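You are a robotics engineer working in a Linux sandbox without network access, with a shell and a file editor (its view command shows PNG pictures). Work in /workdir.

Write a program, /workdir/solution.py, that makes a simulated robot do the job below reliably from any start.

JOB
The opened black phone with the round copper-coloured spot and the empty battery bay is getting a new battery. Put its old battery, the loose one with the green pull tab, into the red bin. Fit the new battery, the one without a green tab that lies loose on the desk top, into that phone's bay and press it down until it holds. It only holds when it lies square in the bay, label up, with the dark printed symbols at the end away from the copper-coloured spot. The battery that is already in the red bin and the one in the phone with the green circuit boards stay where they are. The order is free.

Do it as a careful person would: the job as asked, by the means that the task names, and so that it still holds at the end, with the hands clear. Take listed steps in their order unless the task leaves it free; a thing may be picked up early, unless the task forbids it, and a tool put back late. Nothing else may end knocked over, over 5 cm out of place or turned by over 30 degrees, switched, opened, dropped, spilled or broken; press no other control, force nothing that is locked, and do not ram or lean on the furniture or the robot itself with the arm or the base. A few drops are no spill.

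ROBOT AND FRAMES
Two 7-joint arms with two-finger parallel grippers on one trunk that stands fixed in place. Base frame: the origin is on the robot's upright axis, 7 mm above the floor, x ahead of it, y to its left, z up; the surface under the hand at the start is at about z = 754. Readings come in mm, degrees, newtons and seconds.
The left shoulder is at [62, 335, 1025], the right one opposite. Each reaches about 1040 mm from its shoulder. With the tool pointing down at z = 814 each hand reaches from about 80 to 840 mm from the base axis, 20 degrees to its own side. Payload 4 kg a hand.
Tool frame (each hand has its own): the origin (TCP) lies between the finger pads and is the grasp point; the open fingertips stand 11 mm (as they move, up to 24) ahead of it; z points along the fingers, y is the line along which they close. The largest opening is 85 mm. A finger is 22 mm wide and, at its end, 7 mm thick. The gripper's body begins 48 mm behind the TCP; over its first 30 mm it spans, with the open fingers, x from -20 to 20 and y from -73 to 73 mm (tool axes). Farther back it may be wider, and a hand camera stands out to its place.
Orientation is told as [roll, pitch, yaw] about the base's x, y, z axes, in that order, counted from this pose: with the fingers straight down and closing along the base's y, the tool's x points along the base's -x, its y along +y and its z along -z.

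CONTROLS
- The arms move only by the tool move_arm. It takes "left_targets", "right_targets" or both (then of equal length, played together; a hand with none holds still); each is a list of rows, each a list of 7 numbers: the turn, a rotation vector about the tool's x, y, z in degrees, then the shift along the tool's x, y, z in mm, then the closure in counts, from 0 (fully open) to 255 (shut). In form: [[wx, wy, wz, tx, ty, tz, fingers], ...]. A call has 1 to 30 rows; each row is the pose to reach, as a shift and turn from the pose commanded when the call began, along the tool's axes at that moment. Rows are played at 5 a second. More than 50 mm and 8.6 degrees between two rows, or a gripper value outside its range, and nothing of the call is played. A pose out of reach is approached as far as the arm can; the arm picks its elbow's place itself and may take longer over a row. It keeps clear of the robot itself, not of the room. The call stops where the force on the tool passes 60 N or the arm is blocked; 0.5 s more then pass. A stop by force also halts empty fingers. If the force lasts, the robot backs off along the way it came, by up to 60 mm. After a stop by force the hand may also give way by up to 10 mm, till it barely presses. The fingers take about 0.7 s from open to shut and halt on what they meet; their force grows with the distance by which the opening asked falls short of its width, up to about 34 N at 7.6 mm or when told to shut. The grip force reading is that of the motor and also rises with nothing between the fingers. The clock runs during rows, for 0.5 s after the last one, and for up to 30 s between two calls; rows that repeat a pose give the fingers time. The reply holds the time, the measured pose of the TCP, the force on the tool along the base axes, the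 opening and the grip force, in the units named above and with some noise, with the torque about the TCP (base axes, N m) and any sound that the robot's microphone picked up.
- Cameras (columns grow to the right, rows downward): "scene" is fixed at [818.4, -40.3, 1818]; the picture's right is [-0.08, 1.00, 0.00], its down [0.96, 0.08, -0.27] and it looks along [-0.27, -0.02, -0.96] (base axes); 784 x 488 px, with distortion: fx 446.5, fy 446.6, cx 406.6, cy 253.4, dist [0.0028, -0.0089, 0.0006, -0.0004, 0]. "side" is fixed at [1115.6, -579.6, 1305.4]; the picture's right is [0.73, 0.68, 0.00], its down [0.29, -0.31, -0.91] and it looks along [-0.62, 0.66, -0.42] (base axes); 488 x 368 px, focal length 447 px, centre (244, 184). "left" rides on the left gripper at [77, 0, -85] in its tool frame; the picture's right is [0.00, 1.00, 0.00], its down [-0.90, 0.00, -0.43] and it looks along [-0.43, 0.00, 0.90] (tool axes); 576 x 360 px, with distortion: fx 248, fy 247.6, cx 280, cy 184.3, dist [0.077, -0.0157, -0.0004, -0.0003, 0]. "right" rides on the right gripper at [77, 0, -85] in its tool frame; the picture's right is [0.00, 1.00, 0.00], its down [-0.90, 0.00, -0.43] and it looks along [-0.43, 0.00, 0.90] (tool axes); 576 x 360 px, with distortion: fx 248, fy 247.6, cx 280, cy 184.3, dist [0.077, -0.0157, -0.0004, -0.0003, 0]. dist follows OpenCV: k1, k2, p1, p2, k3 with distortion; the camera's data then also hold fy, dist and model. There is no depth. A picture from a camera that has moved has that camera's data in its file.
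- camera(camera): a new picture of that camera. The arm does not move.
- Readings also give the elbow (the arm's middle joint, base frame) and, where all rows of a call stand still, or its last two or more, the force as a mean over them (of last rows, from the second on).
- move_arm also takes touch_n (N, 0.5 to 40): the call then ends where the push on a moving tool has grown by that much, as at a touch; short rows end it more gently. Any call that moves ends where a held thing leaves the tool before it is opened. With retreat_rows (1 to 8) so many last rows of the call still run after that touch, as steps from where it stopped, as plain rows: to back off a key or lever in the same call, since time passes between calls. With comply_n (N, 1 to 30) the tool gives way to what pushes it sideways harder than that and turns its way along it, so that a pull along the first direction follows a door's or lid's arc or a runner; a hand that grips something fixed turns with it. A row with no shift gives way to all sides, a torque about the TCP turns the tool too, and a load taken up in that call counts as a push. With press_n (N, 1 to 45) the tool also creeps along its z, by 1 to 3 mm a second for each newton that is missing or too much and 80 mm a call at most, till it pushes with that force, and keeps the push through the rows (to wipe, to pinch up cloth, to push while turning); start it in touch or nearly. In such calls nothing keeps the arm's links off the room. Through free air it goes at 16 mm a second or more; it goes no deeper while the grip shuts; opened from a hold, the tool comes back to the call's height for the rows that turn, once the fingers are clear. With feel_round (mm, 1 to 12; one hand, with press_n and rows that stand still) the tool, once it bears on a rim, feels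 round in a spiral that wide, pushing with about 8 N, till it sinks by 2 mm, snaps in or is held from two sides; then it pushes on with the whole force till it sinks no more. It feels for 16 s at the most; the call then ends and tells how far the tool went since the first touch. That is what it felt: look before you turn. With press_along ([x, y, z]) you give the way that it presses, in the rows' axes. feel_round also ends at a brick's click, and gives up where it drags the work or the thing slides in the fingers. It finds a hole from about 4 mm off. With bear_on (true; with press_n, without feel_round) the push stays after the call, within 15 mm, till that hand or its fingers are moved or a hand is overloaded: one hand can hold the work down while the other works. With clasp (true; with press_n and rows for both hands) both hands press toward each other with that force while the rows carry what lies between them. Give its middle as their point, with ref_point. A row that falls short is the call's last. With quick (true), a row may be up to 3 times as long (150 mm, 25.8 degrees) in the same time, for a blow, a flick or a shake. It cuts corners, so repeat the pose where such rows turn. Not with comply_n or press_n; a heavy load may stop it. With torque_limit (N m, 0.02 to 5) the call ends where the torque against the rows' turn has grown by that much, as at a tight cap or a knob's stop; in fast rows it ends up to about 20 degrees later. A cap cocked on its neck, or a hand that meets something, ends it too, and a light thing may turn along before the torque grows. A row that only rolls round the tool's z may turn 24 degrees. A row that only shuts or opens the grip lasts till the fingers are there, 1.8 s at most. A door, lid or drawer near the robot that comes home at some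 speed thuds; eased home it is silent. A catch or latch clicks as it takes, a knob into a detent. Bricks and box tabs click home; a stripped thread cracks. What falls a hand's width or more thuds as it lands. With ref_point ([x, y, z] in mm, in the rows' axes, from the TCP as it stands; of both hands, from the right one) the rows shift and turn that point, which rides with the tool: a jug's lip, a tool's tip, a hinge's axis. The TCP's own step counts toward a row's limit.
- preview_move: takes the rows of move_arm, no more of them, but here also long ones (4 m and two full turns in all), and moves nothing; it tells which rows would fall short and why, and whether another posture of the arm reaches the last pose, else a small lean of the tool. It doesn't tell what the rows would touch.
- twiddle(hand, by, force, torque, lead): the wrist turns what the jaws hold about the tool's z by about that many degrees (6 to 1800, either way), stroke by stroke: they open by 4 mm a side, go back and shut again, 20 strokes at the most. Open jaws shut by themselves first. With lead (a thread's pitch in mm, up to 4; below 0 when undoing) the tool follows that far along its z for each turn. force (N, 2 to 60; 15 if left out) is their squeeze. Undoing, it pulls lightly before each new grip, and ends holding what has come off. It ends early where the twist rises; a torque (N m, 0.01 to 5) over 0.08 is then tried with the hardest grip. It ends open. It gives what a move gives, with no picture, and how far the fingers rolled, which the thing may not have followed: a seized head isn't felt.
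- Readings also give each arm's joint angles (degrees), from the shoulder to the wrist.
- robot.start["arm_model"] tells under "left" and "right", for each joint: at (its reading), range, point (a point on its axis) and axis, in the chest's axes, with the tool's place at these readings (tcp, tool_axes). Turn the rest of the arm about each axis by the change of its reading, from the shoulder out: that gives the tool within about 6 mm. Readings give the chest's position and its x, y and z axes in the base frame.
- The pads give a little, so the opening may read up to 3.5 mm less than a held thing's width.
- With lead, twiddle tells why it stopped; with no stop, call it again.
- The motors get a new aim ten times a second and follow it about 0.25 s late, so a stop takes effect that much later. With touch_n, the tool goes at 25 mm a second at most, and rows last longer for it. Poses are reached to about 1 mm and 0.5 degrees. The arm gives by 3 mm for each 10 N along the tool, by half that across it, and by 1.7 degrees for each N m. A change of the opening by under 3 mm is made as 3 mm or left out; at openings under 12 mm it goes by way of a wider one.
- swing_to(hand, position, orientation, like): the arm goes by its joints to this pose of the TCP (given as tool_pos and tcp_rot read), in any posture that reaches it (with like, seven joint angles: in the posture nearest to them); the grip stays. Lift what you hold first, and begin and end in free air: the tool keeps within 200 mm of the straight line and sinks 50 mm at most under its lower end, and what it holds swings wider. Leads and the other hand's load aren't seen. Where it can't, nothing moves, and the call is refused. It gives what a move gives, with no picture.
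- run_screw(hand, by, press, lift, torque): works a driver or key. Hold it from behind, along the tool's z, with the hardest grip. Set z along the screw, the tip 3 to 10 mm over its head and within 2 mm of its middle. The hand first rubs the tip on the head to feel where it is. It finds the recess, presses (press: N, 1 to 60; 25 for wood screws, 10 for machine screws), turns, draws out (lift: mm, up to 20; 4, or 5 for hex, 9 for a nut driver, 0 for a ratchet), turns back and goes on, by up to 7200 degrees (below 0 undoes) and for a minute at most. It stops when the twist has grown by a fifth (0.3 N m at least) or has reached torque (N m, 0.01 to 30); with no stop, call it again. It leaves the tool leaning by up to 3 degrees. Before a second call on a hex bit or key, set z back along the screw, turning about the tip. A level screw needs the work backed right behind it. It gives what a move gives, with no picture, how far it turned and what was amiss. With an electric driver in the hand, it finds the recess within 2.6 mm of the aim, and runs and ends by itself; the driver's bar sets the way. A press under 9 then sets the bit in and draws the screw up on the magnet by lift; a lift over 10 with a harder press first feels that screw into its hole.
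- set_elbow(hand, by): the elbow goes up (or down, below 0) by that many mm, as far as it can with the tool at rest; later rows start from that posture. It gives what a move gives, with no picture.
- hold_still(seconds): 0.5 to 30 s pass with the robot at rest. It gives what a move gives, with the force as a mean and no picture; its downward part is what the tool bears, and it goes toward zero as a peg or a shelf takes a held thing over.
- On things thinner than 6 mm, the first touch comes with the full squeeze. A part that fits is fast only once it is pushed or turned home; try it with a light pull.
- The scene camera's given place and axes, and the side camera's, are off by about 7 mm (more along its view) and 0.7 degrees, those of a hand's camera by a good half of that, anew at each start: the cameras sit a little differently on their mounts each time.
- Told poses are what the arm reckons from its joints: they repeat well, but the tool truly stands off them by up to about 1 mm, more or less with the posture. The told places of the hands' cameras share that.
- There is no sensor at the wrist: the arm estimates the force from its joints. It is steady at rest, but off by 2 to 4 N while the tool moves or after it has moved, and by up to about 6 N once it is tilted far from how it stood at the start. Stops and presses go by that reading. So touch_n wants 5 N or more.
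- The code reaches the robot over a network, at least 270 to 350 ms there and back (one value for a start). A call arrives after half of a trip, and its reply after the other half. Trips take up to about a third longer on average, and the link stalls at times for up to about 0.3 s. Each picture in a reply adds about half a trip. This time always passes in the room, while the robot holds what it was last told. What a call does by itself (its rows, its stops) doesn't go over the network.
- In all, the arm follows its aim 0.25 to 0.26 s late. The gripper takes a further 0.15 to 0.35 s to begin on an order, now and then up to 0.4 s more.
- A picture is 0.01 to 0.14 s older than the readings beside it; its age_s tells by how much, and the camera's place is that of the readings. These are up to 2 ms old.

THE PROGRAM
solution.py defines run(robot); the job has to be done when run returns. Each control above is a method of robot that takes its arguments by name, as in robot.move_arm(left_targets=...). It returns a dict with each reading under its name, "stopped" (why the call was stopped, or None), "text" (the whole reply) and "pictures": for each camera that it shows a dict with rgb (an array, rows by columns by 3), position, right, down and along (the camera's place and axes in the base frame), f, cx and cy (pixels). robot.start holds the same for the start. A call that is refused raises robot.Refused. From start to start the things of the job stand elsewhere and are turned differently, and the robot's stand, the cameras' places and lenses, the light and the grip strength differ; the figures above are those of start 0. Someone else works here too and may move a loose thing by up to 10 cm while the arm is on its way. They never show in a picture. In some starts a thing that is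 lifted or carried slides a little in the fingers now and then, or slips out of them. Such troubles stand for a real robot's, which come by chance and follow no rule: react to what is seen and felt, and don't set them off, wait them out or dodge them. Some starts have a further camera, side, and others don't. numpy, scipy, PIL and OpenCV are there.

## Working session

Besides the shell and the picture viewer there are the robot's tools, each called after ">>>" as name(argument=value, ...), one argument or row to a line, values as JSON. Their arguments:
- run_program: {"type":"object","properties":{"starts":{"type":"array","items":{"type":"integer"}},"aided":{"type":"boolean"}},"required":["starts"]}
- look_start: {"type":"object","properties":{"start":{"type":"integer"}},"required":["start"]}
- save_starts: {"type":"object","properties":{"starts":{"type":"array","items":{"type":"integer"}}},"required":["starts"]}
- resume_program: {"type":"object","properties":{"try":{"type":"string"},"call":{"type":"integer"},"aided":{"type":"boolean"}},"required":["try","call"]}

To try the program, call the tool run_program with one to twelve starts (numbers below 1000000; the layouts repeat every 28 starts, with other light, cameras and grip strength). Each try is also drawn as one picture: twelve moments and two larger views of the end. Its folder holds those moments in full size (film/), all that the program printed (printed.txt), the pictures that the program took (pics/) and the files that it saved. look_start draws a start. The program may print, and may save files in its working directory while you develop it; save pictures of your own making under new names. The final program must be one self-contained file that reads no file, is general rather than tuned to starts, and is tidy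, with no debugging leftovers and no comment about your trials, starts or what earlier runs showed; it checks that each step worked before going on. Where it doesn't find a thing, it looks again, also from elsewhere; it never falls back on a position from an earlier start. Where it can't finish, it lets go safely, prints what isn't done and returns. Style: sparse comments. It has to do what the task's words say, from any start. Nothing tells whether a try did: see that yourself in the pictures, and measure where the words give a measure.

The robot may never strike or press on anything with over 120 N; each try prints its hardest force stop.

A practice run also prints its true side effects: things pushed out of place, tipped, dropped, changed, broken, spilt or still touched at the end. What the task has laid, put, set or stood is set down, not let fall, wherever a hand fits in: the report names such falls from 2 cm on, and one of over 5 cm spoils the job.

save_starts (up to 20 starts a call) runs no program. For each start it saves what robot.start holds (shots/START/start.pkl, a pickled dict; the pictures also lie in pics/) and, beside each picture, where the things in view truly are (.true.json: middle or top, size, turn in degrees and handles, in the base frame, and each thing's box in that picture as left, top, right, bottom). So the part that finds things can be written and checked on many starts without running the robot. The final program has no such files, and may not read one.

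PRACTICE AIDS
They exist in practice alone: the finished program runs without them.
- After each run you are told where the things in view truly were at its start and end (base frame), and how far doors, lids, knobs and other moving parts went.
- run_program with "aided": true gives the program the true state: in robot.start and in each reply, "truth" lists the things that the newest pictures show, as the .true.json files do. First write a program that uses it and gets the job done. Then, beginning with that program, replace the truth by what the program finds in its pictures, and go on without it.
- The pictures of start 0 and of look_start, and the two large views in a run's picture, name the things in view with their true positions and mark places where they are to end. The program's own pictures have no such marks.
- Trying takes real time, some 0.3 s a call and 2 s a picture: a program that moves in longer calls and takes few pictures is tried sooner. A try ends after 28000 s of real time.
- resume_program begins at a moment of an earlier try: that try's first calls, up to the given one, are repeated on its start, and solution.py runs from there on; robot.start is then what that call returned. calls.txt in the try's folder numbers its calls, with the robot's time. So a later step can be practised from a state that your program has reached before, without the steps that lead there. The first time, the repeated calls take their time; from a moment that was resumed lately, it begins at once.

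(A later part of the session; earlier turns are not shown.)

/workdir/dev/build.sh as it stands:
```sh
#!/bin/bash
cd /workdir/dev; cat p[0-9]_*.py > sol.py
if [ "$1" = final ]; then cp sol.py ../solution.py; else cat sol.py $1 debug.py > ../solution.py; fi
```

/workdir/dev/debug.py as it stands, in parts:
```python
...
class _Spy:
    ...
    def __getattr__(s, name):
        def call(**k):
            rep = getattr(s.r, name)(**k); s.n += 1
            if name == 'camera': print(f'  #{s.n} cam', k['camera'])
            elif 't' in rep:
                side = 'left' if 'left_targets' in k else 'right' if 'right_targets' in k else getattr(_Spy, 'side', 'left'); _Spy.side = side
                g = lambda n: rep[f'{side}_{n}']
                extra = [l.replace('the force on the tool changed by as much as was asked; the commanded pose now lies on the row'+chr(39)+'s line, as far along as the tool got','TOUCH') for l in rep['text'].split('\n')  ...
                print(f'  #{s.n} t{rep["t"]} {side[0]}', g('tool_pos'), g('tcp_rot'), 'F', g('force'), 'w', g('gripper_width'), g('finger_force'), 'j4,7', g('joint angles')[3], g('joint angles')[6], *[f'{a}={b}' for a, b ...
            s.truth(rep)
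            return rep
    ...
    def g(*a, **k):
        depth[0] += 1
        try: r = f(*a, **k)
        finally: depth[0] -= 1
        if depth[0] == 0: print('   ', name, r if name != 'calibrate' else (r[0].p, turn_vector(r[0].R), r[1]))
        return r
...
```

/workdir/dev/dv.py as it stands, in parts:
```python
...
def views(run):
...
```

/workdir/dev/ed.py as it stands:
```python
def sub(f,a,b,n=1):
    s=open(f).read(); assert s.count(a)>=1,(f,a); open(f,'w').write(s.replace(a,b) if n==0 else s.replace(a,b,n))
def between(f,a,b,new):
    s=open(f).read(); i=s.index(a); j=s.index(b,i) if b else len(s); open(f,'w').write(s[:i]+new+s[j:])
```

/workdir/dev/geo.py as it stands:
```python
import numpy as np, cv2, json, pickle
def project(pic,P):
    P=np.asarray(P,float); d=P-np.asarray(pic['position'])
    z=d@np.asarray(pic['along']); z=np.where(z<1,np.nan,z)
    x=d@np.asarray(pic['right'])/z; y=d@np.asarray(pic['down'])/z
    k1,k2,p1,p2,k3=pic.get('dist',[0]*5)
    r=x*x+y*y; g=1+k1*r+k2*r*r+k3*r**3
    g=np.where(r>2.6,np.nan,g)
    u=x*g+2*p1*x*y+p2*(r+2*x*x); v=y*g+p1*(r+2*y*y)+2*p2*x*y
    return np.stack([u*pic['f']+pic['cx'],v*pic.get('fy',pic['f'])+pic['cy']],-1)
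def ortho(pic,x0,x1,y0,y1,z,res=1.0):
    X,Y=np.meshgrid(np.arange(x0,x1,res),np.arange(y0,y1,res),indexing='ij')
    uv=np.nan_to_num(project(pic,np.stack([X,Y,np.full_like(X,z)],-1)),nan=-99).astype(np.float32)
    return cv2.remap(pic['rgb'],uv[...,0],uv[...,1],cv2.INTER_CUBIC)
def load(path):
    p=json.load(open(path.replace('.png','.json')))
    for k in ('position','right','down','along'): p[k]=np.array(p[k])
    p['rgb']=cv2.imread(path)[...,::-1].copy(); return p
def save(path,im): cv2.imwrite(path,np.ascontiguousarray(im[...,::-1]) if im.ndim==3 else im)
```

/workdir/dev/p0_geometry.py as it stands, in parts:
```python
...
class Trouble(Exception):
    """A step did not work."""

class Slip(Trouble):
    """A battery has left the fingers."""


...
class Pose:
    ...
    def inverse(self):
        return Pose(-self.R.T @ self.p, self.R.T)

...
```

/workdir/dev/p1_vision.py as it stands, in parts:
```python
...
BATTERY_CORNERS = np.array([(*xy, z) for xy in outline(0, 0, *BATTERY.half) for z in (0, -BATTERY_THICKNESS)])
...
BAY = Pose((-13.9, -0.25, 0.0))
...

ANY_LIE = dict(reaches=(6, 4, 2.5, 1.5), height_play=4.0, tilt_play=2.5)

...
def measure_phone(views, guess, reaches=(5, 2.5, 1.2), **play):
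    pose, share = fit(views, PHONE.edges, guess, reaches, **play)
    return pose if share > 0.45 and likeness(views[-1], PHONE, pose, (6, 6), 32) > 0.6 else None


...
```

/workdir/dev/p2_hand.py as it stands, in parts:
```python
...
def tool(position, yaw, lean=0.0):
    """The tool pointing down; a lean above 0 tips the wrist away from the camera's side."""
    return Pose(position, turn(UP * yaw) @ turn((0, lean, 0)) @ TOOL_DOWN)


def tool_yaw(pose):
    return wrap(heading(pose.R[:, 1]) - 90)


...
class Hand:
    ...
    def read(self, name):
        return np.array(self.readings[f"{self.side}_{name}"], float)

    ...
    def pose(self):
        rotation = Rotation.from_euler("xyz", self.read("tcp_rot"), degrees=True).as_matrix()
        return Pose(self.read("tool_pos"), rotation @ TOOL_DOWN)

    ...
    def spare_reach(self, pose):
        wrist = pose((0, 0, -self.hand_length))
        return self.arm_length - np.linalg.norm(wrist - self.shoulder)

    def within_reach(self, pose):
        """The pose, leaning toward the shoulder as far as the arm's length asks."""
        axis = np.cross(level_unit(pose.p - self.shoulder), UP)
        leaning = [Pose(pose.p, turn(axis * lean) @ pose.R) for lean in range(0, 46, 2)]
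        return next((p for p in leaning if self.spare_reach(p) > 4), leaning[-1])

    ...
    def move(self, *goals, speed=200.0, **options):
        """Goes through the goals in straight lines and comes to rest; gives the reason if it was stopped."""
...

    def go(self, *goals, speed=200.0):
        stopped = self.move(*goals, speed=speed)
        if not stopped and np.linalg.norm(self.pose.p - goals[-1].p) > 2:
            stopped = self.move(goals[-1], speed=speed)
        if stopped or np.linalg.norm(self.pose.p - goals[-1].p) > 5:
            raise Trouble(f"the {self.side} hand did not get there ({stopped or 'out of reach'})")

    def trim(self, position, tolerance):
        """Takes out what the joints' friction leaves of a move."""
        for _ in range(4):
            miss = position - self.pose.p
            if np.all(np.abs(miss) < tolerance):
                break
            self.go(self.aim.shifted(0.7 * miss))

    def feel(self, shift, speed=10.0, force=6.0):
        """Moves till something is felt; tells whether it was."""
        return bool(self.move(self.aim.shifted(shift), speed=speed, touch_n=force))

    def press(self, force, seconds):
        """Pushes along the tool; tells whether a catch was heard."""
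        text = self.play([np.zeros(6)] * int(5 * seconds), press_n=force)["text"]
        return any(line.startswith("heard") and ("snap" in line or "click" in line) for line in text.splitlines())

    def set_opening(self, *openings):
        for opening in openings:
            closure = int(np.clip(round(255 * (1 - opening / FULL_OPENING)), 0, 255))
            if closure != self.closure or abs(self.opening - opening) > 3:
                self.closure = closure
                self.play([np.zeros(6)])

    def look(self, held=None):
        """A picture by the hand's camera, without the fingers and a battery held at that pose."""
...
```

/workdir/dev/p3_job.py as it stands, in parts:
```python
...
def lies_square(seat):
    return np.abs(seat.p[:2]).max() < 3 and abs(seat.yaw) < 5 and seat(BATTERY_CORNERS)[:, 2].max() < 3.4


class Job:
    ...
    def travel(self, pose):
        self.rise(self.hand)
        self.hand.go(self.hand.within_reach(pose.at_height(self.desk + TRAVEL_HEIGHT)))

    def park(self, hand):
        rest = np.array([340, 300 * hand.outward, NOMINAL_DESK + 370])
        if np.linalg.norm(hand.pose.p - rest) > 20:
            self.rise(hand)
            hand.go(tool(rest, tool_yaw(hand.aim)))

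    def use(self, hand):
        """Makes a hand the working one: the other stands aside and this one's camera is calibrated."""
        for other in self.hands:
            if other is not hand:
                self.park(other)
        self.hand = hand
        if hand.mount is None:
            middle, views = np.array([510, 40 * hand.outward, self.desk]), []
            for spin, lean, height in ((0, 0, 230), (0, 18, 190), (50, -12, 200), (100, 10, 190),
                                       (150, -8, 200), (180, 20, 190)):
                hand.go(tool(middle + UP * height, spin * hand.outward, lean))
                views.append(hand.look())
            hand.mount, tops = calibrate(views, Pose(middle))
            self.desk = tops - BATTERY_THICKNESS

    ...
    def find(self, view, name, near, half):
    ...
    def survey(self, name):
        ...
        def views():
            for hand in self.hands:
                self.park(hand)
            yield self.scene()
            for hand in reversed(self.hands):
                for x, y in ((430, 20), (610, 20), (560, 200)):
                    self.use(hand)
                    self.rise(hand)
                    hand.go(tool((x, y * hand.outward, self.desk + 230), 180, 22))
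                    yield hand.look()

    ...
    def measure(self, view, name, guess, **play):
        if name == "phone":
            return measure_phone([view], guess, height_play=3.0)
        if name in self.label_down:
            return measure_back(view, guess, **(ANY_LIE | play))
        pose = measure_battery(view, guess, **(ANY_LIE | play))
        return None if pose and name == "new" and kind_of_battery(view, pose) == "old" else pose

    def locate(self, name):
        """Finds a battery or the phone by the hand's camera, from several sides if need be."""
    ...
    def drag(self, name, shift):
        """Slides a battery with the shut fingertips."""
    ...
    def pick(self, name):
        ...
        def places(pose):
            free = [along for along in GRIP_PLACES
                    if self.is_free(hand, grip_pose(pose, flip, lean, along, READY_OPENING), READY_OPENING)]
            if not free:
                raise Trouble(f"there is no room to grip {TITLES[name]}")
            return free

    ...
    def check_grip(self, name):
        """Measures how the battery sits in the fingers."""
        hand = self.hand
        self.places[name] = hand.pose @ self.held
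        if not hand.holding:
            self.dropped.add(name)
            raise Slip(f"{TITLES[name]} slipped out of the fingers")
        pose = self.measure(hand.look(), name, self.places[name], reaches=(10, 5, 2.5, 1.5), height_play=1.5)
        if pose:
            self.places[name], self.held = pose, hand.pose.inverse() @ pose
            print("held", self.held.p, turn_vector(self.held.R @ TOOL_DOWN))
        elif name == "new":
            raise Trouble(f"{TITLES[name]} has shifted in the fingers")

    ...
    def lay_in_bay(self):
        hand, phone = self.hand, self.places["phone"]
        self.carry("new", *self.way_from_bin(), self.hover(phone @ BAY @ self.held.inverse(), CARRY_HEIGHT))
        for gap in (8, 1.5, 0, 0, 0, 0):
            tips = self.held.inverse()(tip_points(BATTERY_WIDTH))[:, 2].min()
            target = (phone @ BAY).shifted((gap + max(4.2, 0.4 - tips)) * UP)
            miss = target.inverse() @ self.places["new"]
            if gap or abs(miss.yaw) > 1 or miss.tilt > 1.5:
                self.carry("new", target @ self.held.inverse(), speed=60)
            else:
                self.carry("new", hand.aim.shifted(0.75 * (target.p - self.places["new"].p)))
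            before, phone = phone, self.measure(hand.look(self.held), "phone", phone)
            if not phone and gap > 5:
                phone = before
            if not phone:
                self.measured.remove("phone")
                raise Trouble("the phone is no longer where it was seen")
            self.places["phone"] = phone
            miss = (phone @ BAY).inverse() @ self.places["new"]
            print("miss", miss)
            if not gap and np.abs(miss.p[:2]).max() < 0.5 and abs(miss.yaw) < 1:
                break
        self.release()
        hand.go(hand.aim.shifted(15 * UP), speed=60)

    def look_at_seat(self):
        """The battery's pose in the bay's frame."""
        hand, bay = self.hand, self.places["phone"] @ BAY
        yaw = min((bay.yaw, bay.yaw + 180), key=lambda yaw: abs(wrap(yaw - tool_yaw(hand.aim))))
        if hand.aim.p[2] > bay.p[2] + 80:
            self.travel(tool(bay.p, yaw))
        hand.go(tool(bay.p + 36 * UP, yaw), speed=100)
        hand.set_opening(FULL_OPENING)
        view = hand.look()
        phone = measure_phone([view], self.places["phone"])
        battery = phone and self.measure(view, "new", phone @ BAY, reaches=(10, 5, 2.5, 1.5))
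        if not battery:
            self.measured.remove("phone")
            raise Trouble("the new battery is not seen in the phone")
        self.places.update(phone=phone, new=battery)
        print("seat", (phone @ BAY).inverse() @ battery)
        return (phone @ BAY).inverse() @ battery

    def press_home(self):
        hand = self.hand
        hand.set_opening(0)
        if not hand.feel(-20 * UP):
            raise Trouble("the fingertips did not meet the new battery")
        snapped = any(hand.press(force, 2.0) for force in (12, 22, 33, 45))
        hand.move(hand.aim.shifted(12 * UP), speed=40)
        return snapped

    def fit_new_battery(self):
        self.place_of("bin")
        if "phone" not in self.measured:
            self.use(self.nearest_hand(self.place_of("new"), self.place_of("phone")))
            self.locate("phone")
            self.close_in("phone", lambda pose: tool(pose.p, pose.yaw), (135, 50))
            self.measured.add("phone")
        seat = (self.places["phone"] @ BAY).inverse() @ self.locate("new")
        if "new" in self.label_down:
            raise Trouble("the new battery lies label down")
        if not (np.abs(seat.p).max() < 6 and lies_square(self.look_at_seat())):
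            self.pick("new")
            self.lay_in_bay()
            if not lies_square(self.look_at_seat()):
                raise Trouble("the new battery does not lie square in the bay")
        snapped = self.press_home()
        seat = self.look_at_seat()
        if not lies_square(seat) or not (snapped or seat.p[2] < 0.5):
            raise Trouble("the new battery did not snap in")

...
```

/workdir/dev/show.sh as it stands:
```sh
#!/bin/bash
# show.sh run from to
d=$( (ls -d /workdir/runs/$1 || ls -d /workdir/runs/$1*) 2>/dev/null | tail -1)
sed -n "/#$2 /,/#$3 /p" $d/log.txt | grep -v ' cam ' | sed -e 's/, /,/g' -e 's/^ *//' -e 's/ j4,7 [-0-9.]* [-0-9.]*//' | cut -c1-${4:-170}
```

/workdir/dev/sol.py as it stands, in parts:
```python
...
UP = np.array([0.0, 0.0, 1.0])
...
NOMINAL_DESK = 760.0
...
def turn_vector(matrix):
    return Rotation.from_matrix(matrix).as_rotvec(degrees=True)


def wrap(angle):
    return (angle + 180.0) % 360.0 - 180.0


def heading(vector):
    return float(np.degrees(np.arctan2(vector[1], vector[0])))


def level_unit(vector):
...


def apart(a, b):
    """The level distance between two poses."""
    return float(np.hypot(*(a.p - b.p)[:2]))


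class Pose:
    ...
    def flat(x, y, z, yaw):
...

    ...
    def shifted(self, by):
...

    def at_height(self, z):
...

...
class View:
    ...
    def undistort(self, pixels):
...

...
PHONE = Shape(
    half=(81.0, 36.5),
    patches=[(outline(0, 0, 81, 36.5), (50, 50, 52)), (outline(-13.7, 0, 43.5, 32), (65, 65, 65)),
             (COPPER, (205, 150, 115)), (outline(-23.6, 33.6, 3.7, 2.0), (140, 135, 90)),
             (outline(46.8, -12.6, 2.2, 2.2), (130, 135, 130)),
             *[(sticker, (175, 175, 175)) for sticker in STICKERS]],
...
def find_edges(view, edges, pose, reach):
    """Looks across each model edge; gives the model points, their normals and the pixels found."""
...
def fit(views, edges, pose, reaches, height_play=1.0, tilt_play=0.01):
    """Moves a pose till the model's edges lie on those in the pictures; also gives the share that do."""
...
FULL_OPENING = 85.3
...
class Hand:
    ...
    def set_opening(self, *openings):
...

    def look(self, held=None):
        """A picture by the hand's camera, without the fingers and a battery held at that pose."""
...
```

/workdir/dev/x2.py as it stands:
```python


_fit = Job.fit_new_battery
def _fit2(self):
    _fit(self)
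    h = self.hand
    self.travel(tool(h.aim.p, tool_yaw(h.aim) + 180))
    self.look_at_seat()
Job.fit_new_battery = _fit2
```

View /tmp/m.png

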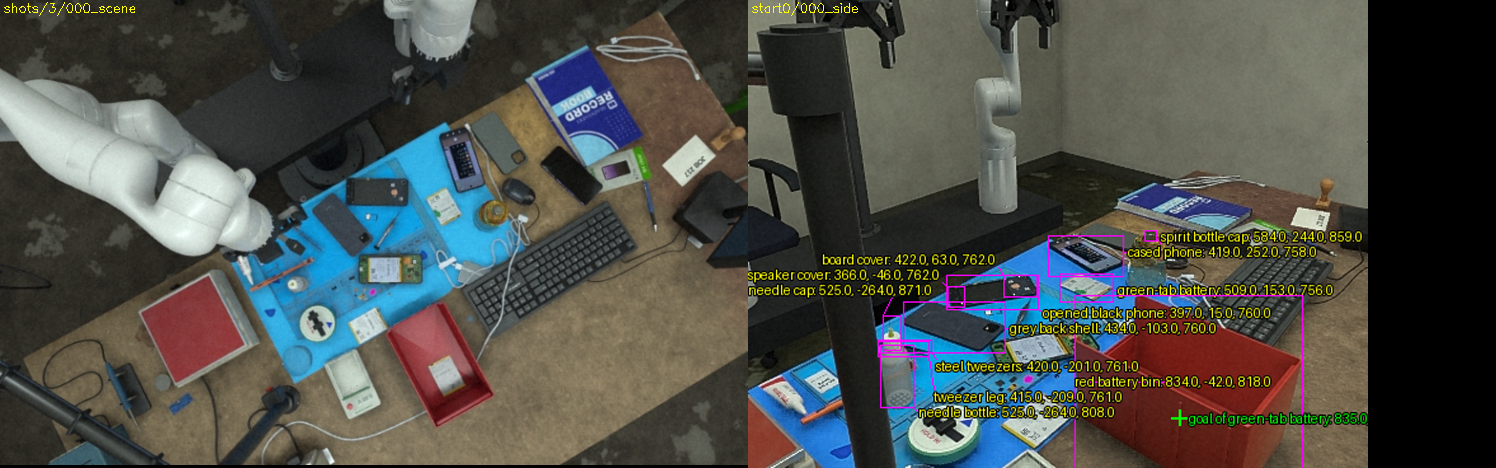

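```bash
cd /workdir/dev && cp p[0-9]_*.py old/ && python3 - <<'E'
from ed import *
sub('p2_hand.py','''    def trim(self, position, tolerance):''','''    def fly(self, goal):
        """A move high over the desk; an arm that winds itself up on the way is swung back to an easy posture."""
        stopped = self.move(goal)
        short = np.linalg.norm(self.pose.p - goal.p) > 5 or np.linalg.norm(turn_vector(goal.R.T @ self.pose.R)) > 3
        if not stopped and (short or abs(self.read("joint angles")[2]) > 60):
            high = tool((*goal.p[:2], max(goal.p[2], self.pose.p[2]) + 40), tool_yaw(goal))
            high = high.shifted(min(0, self.spare_reach(high) - 40) * 1.3 * level_unit(high.p - self.shoulder))
            self.move(self.aim.at_height(high.p[2]))
            bearing = heading(high.p - self.shoulder)
            roll = np.clip(wrap(180 + self.outward * (bearing - tool_yaw(high))), -170, 170)
            self.readings.update(self.robot.swing_to(
                hand=self.side, position=high.p.tolist(),
                orientation=[0, 0, float(wrap(bearing + self.outward * (180 - roll)))],
                like=[-self.outward * bearing, 25, 0, 80, 0, 75, float(roll)]))
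            self.aim = self.pose
        self.go(goal)

    def trim(self, position, tolerance):''')
sub('p3_job.py','''        self.hand.go(self.hand.within_reach(pose.at_height''','''        self.hand.fly(self.hand.within_reach(pose.at_height''')
sub('p3_job.py','''np.array([340, 300 * hand.outward, NOMINAL_DESK + 370])''','''np.array([450, 360 * hand.outward, NOMINAL_DESK + 340])''')
sub('p3_job.py','''hand.go(tool(rest,''','''hand.fly(tool(rest,''')
sub('p3_job.py','''hand.go(tool(middle +''','''hand.fly(tool(middle +''')
sub('p3_job.py','''hand.go(tool((x, y *''','''hand.fly(tool((x, y *''')
sub('debug.py',"""'j4,7', g('joint angles')[3], g('joint angles')[6]""","""'J' + ','.join(str(round(j)) for j in g('joint angles'))""")
sub('show.sh',""" -e 's/ j4,7 [-0-9.]* [-0-9.]*//'""",""" -e "s/ J[-0-9,]*$J//" """)
E
grep -n "def fly" -A20 p2_hand.py | head -5
```

```text
136:    def fly(self, goal):
137-        """A move high over the desk; an arm that winds itself up on the way is swung back to an easy posture."""
138-        stopped = self.move(goal)
139-        short = np.linalg.norm(self.pose.p - goal.p) > 5 or np.linalg.norm(turn_vector(goal.R.T @ self.pose.R)) > 3
140-        if not stopped and (short or abs(self.read("joint angles")[2]) > 60):
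```

```bash
cd /workdir/dev && python3 - <<'E'
from ed import *
between('p2_hand.py','    def go(self, *goals','    def trim(self','''    def go(self, *goals, speed=200.0):
        stopped = self.move(*goals, speed=speed)
        if not stopped and np.linalg.norm(self.pose.p - goals[-1].p) > 2:
            stopped = self.move(goals[-1], speed=speed)
        if stopped:
            raise Trouble(f"the {self.side} hand was stopped ({stopped})")
        miss = goals[-1].inverse() @ self.pose
        if np.linalg.norm(miss.p) > 5 or np.linalg.norm(turn_vector(miss.R)) > 4:
            raise OutOfReach(f"the {self.side} arm fell short of a pose")

    def unwind(self, goal):
        """Swings the arm by its joints into an easy posture, elbow up, above the goal."""
        bearing = heading(goal.p - self.shoulder)
        roll = float(np.clip(wrap(180 + self.outward * (bearing - tool_yaw(goal))), -170, 170))
        high = tool((*goal.p[:2], max(goal.p[2], self.pose.p[2]) + 40), bearing + self.outward * (180 - roll))
        high = high.shifted(1.3 * min(0, self.spare_reach(high) - 40) * level_unit(high.p - self.shoulder))
        self.move(self.aim.at_height(high.p[2]))
        self.readings.update(self.robot.swing_to(
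            hand=self.side, position=high.p.tolist(), orientation=[0, 0, tool_yaw(high)],
            like=[-self.outward * bearing, 25, 0, 80, 0, 75, roll]))
        self.aim = self.pose

    def fly(self, goal):
        """A move high over the desk, which leaves the arm in an easy posture."""
        with suppress(OutOfReach):
            self.go(goal)
            if abs(self.read("joint angles")[2]) < 60:
                return
        self.unwind(goal)
        self.go(goal)

''')
sub('p0_geometry.py','''class Slip(Trouble):''','''class OutOfReach(Trouble):
    """An arm fell short of a pose."""


class Slip(Trouble):''')
E
./build.sh
grep -n "measure_phone\| cam " ../runs/015*/log.txt | grep -B1 measure_phone | grep -v '^--' | paste - - | cut -c1-140 | head -20; grep "TRUE opened" ../runs/015*/log.txt | head; echo;  grep -n "measure_phone\| cam " ../runs/013*/log.txt | grep -B1 measure_phone | grep -v '^--' | paste - - | cut -c1-140 | head -20
```

```text
114:  #70 cam right	115:    measure_phone <[422.98  19.92 761.13] yaw 62.59 tilt 0.0>
117:  #72 cam right	118:    measure_phone <[422.9   19.71 761.19] yaw 62.67 tilt 0.0>
166:  #102 cam right	167:    measure_phone <[421.72  18.57 762.6 ] yaw 62.76 tilt 0.0>
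175:  #105 cam right	176:    measure_phone <[421.8   18.09 762.75] yaw 62.57 tilt 0.0>
183:  #108 cam right	184:    measure_phone <[422.01  18.35 762.33] yaw 62.70 tilt 0.0>
191:  #111 cam right	192:    measure_phone <[422.    17.87 762.61] yaw 62.96 tilt 0.0>
199:  #116 cam right	200:    measure_phone <[422.74  19.91 761.2 ] yaw 62.68 tilt 0.0>
210:  #122 cam right	211:    measure_phone <[423.06  19.85 761.21] yaw 62.67 tilt 0.0>
257:  #154 cam right	258:    measure_phone <[423.34  19.93 761.27] yaw 62.73 tilt 0.0>
      TRUE opened black phone [423.0, 19.0, 758.0] -27.0 0
      TRUE opened black phone [423.0, 20.0, 758.0] -27.0 0
      TRUE opened black phone [424.0, 19.0, 758.0] -27.0 0
      TRUE opened black phone [429.0, 18.0, 758.0] -27.0 0
      TRUE opened black phone [427.0, 19.0, 758.0] -27.0 0
      TRUE opened black phone [428.0, 19.0, 758.0] -27.0 0
      TRUE opened black phone [428.0, 18.0, 759.0] -27.0 0
      TRUE opened black phone [428.0, 19.0, 759.0] -27.0 0
      TRUE opened black phone [428.0, 18.0, 781.0] -27.0 0
      TRUE opened black phone [428.0, 18.0, 780.0] -27.0 0

115:  #74 cam right	116:    measure_phone <[422.9   19.74 761.65] yaw 62.48 tilt 0.0>
118:  #76 cam right	119:    measure_phone <[423.04  19.71 761.23] yaw 62.51 tilt 0.0>
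201:  #127 cam right	203:    measure_phone <[422.9   20.   761.29] yaw 62.61 tilt 0.0>
210:  #130 cam right	211:    measure_phone <[422.66  19.87 761.45] yaw 62.58 tilt 0.0>
218:  #133 cam right	219:    measure_phone <[423.    19.86 761.39] yaw 62.58 tilt 0.0>
226:  #138 cam right	227:    measure_phone <[422.85  19.72 761.51] yaw 62.49 tilt 0.0>
238:  #145 cam right	239:    measure_phone <[422.96  19.91 761.41] yaw 62.52 tilt 0.0>
```

```bash
cd /workdir/dev && cat > t_ph.py <<'E'
from dv import *
import re,sys
def phone_views(run):
    d=sorted(glob.glob(f'/workdir/runs/{run}*'))[-1]; V=views(run); out=[]; n=None
    for l in open(d+'/log.txt'):
        m=re.match(r'  #(\d+) cam',l)
        if m: n=int(m.group(1))
        m=re.match(r'    (measure_phone|find_phone) <\[(.*)\] yaw (\S+)',l)
        if m and n in V: out.append((n,V[n],Pose.flat(*map(float,m.group(2).split()),float(m.group(3)))))
    return out
if __name__=='__main__':
    D={}
    for run in ['013','015','010_start1','010_start3','010_start4','010_start5','010_start6','011_start10','011_start11','011_start13','011_start7','011_start8']:
        P=phone_views(run)
        if run=='015': P=P[:-1]
        D[run]=P
    pickle.dump(D,open('/tmp/ph.pkl','wb')); print({k:len(v) for k,v in D.items()})
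E
python3 t_ph.py; cat > t_ph2.py <<'E'
from dv import *
D=pickle.load(open('/tmp/ph.pkl','rb'))
rows=[]
for run,P in D.items():
    if not P: continue
    ps=np.array([[*p.p,p.yaw] for _,_,p in P]); pose=Pose.flat(*np.median(ps,0))
    V=[v for _,v,_ in P]
    pose,sh=fit(V,PHONE.edges,pose,(2.5,1.2),height_play=3)
    pin,sh2=fit(V,PHONE.edges[4:],pose,(1.2,),height_play=3)
    print(run,pose,round(sh,2),pose.inverse()@pin)
    for n,v,_ in P:
        for i,e in enumerate(PHONE.edges[:4]):
            pts,nrm,px,_=find_edges(v,[e],pose,3)
            if len(pts)<5: continue
            ray=np.column_stack([v.undistort(px),np.ones(len(px))])@v.pose.R.T@pose.R; c=pose.inverse()(v.pose.p)
            hit=c+ray*((pts[:,2]-c[2])/ray[:,2])[:,None]
            o=np.median(((hit-pts)*-nrm).sum(1)); s=np.median((ray*-nrm).sum(1)/ray[:,2])
            rows.append((i,s,o,c[2]))
R=np.array(rows)
for i in range(4):
    r=R[R[:,0]==i]; print('edge',i)
    for a in np.arange(-1.6,0.8,0.1):
        m=(r[:,1]>=a)&(r[:,1]<a+0.1)
        if m.any(): print('  %.1f n%d %.2f +-%.2f'%(a,m.sum(),np.median(r[m,2]),r[m,2].std()),end=';')
    print()
E
python3 t_ph2.py
```

```text
{'013': 8, '015': 9, '010_start1': 7, '010_start3': 7, '010_start4': 7, '010_start5': 8, '010_start6': 7, '011_start10': 7, '011_start11': 10, '011_start13': 7, '011_start7': 11, '011_start8': 12}
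013 <[422.9   19.78 761.47] yaw 62.54 tilt 0.0> 0.92 <[-0.79 -0.32  0.38] yaw 0.49 tilt 0.0>
015 <[422.53  19.19 761.75] yaw 62.69 tilt 0.0> 0.84 <[-0.24 -0.52  0.08] yaw 0.63 tilt 0.0>
010_start1 <[389.57   5.83 765.24] yaw 57.20 tilt 0.0> 0.9 <[-0.32 -0.29  0.13] yaw 0.52 tilt 0.0>
010_start3 <[374.43  27.33 766.3 ] yaw 57.88 tilt 0.0> 0.89 <[-0.51 -0.33  0.15] yaw 0.61 tilt 0.0>
010_start4 <[401.75  62.1  773.78] yaw 62.66 tilt 0.0> 0.86 <[-0.66 -0.28  0.28] yaw 0.50 tilt 0.0>
010_start5 <[360.68  -8.97 767.66] yaw 56.00 tilt 0.0> 0.89 <[-0.67 -0.39  0.49] yaw 0.61 tilt 0.0>
010_start6 <[384.69  50.17 763.24] yaw 60.28 tilt 0.0> 0.91 <[-0.39 -0.22  0.09] yaw 0.36 tilt 0.0>
011_start10 <[403.01  32.56 773.17] yaw 63.84 tilt 0.0> 0.91 <[-0.55 -0.26  0.2 ] yaw 0.46 tilt 0.0>
011_start11 <[376.82  18.45 770.65] yaw 60.40 tilt 0.0> 0.9 <[-0.43 -0.3   0.14] yaw 0.44 tilt 0.0>
011_start13 <[398.2   -7.55 769.89] yaw 53.58 tilt 0.0> 0.9 <[-0.44 -0.3   0.24] yaw 0.51 tilt 0.0>
011_start7 <[408.91  19.51 771.26] yaw 60.82 tilt 0.0> 0.73 <[-0.29 -0.4  -0.07] yaw 0.55 tilt 0.0>
011_start8 <[383.47  49.97 776.7 ] yaw 59.74 tilt 0.0> 0.7 <[-1.13 -0.39  0.7 ] yaw 0.54 tilt 0.0>
edge 0
  -0.4 n21 0.10 +-0.32;  -0.3 n21 0.03 +-0.23;  -0.2 n12 -0.01 +-0.18;  0.0 n2 0.10 +-0.01;
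edge 1
  -0.4 n17 -0.18 +-0.29;  -0.3 n26 -0.07 +-0.29;  -0.2 n10 0.12 +-0.16;  -0.1 n3 0.48 +-0.98;
edge 2
  -1.6 n16 0.80 +-0.36;  -1.5 n14 0.84 +-0.32;  -1.4 n8 0.85 +-0.22;  -1.3 n4 0.49 +-0.11;  -1.2 n11 0.46 +-0.24;  -0.8 n11 0.37 +-0.35;  -0.7 n4 -0.05 +-0.21;  -0.2 n2 -0.54 +-0.15;
edge 3
  -0.5 n2 0.12 +-0.31;  -0.2 n1 -0.05 +-0.00;  -0.1 n22 -0.02 +-0.34;  0.0 n63 -0.00 +-0.30;  0.1 n8 -0.13 +-0.33;  0.3 n1 0.66 +-0.00;  0.4 n3 1.05 +-0.49;
```

```bash
cd /workdir/dev && python3 - <<'E'
from ed import *
sub('p3_job.py','''            return measure_phone([view], guess, height_play=3.0)''','''            return measure_phone([view], guess, height_play=0.05 if self.held else 3.0)''')
between('p3_job.py','    def look_at_seat(self):','    def press_home','''    def look_at_seat(self):
        """The battery's pose in the bay's frame, or None if the two are not seen together."""
        hand, bay = self.hand, self.places["phone"] @ BAY
        yaw = min((bay.yaw, bay.yaw + 180), key=lambda yaw: abs(wrap(yaw - tool_yaw(hand.aim))))
        if hand.aim.p[2] > bay.p[2] + 80 or abs(wrap(yaw - tool_yaw(hand.aim))) > 20:
            self.travel(tool(bay.p, yaw))
        hand.go(tool(bay.p + 36 * UP, yaw), speed=100)
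        hand.set_opening(FULL_OPENING)
        view = hand.look()
        phone = measure_phone([view], self.places["phone"]) or self.find(view, "phone", bay, 50)
        battery = phone and self.measure(view, "new", self.places["new"], reaches=(10, 5, 2.5, 1.5))
        if not battery:
            return None
        self.places.update(phone=phone, new=battery)
        print("seat", (phone @ BAY).inverse() @ battery)
        return (phone @ BAY).inverse() @ battery

    def settle(self):
        """Nudges in a battery that has just caught on the bay's rim; tells whether it then lies square."""
        seat = self.look_at_seat()
        for _ in range(2):
            if seat and not lies_square(seat) and np.abs(seat.p).max() < 8 and abs(seat.yaw) < 3:
                way = (self.places["phone"].R @ -seat.p) * (1, 1, 0)
                self.drag("new", way + level_unit(way))
                self.hand.go(self.hand.aim.shifted(12 * UP), speed=40)
                seat = self.look_at_seat()
        return lies_square(seat)

''')
sub('p3_job.py','''    return np.abs(seat.p[:2]).max() < 3 and abs(seat.yaw) < 5 and seat(BATTERY_CORNERS)[:, 2].max() < 3.4''',
'''    return (seat is not None and np.abs(seat.p[:2]).max() < 3 and abs(seat.yaw) < 5
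            and seat(BATTERY_CORNERS)[:, 2].max() < 3.4)''')
between('p3_job.py','''        seat = (self.places["phone"] @ BAY).inverse() @ self.locate("new")''','''        snapped = self.press_home()''','''        battery = self.locate("new")
        if "new" in self.label_down:
            raise Trouble("the new battery lies label down")
        if not (apart(battery, self.places["phone"] @ BAY) < 25 and self.settle()):
            self.pick("new")
            self.lay_in_bay()
            if not self.settle():
                raise Trouble("the new battery does not lie square in the bay")
''')
sub('p3_job.py','''            before, phone = phone, self.measure(hand.look(self.held), "phone", phone)
''','''            view = hand.look(self.held)
            before, phone = phone, self.measure(view, "phone", phone) or self.measure(view, "phone", phone, reaches=FAR)
''')
sub('p3_job.py','''height_play=0.05 if self.held else 3.0)''','''height_play=0.05 if self.held else 3.0, **play)''')
sub('p3_job.py','reaches=(10, 5, 2.5, 1.5)','reaches=FAR',0)
sub('p1_vision.py','''ANY_LIE = dict(''','''FAR = (10, 5, 2.5, 1.5)
ANY_LIE = dict(''')
E
./build.sh x2.py; python3 -c "
import json
for t in json.load(open('../shots/0/pics/000_scene.true.json')):
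    if isinstance(t,dict) and 'black phone' in t['name'] or 'battery' in t['name']: print(t)
"
```

```text
Traceback (most recent call last):
  File "<string>", line 4, in <module>
    if isinstance(t,dict) and 'black phone' in t['name'] or 'battery' in t['name']: print(t)
                                                                         ~^^^^^^^^
TypeError: string indices must be integers, not 'str'
```

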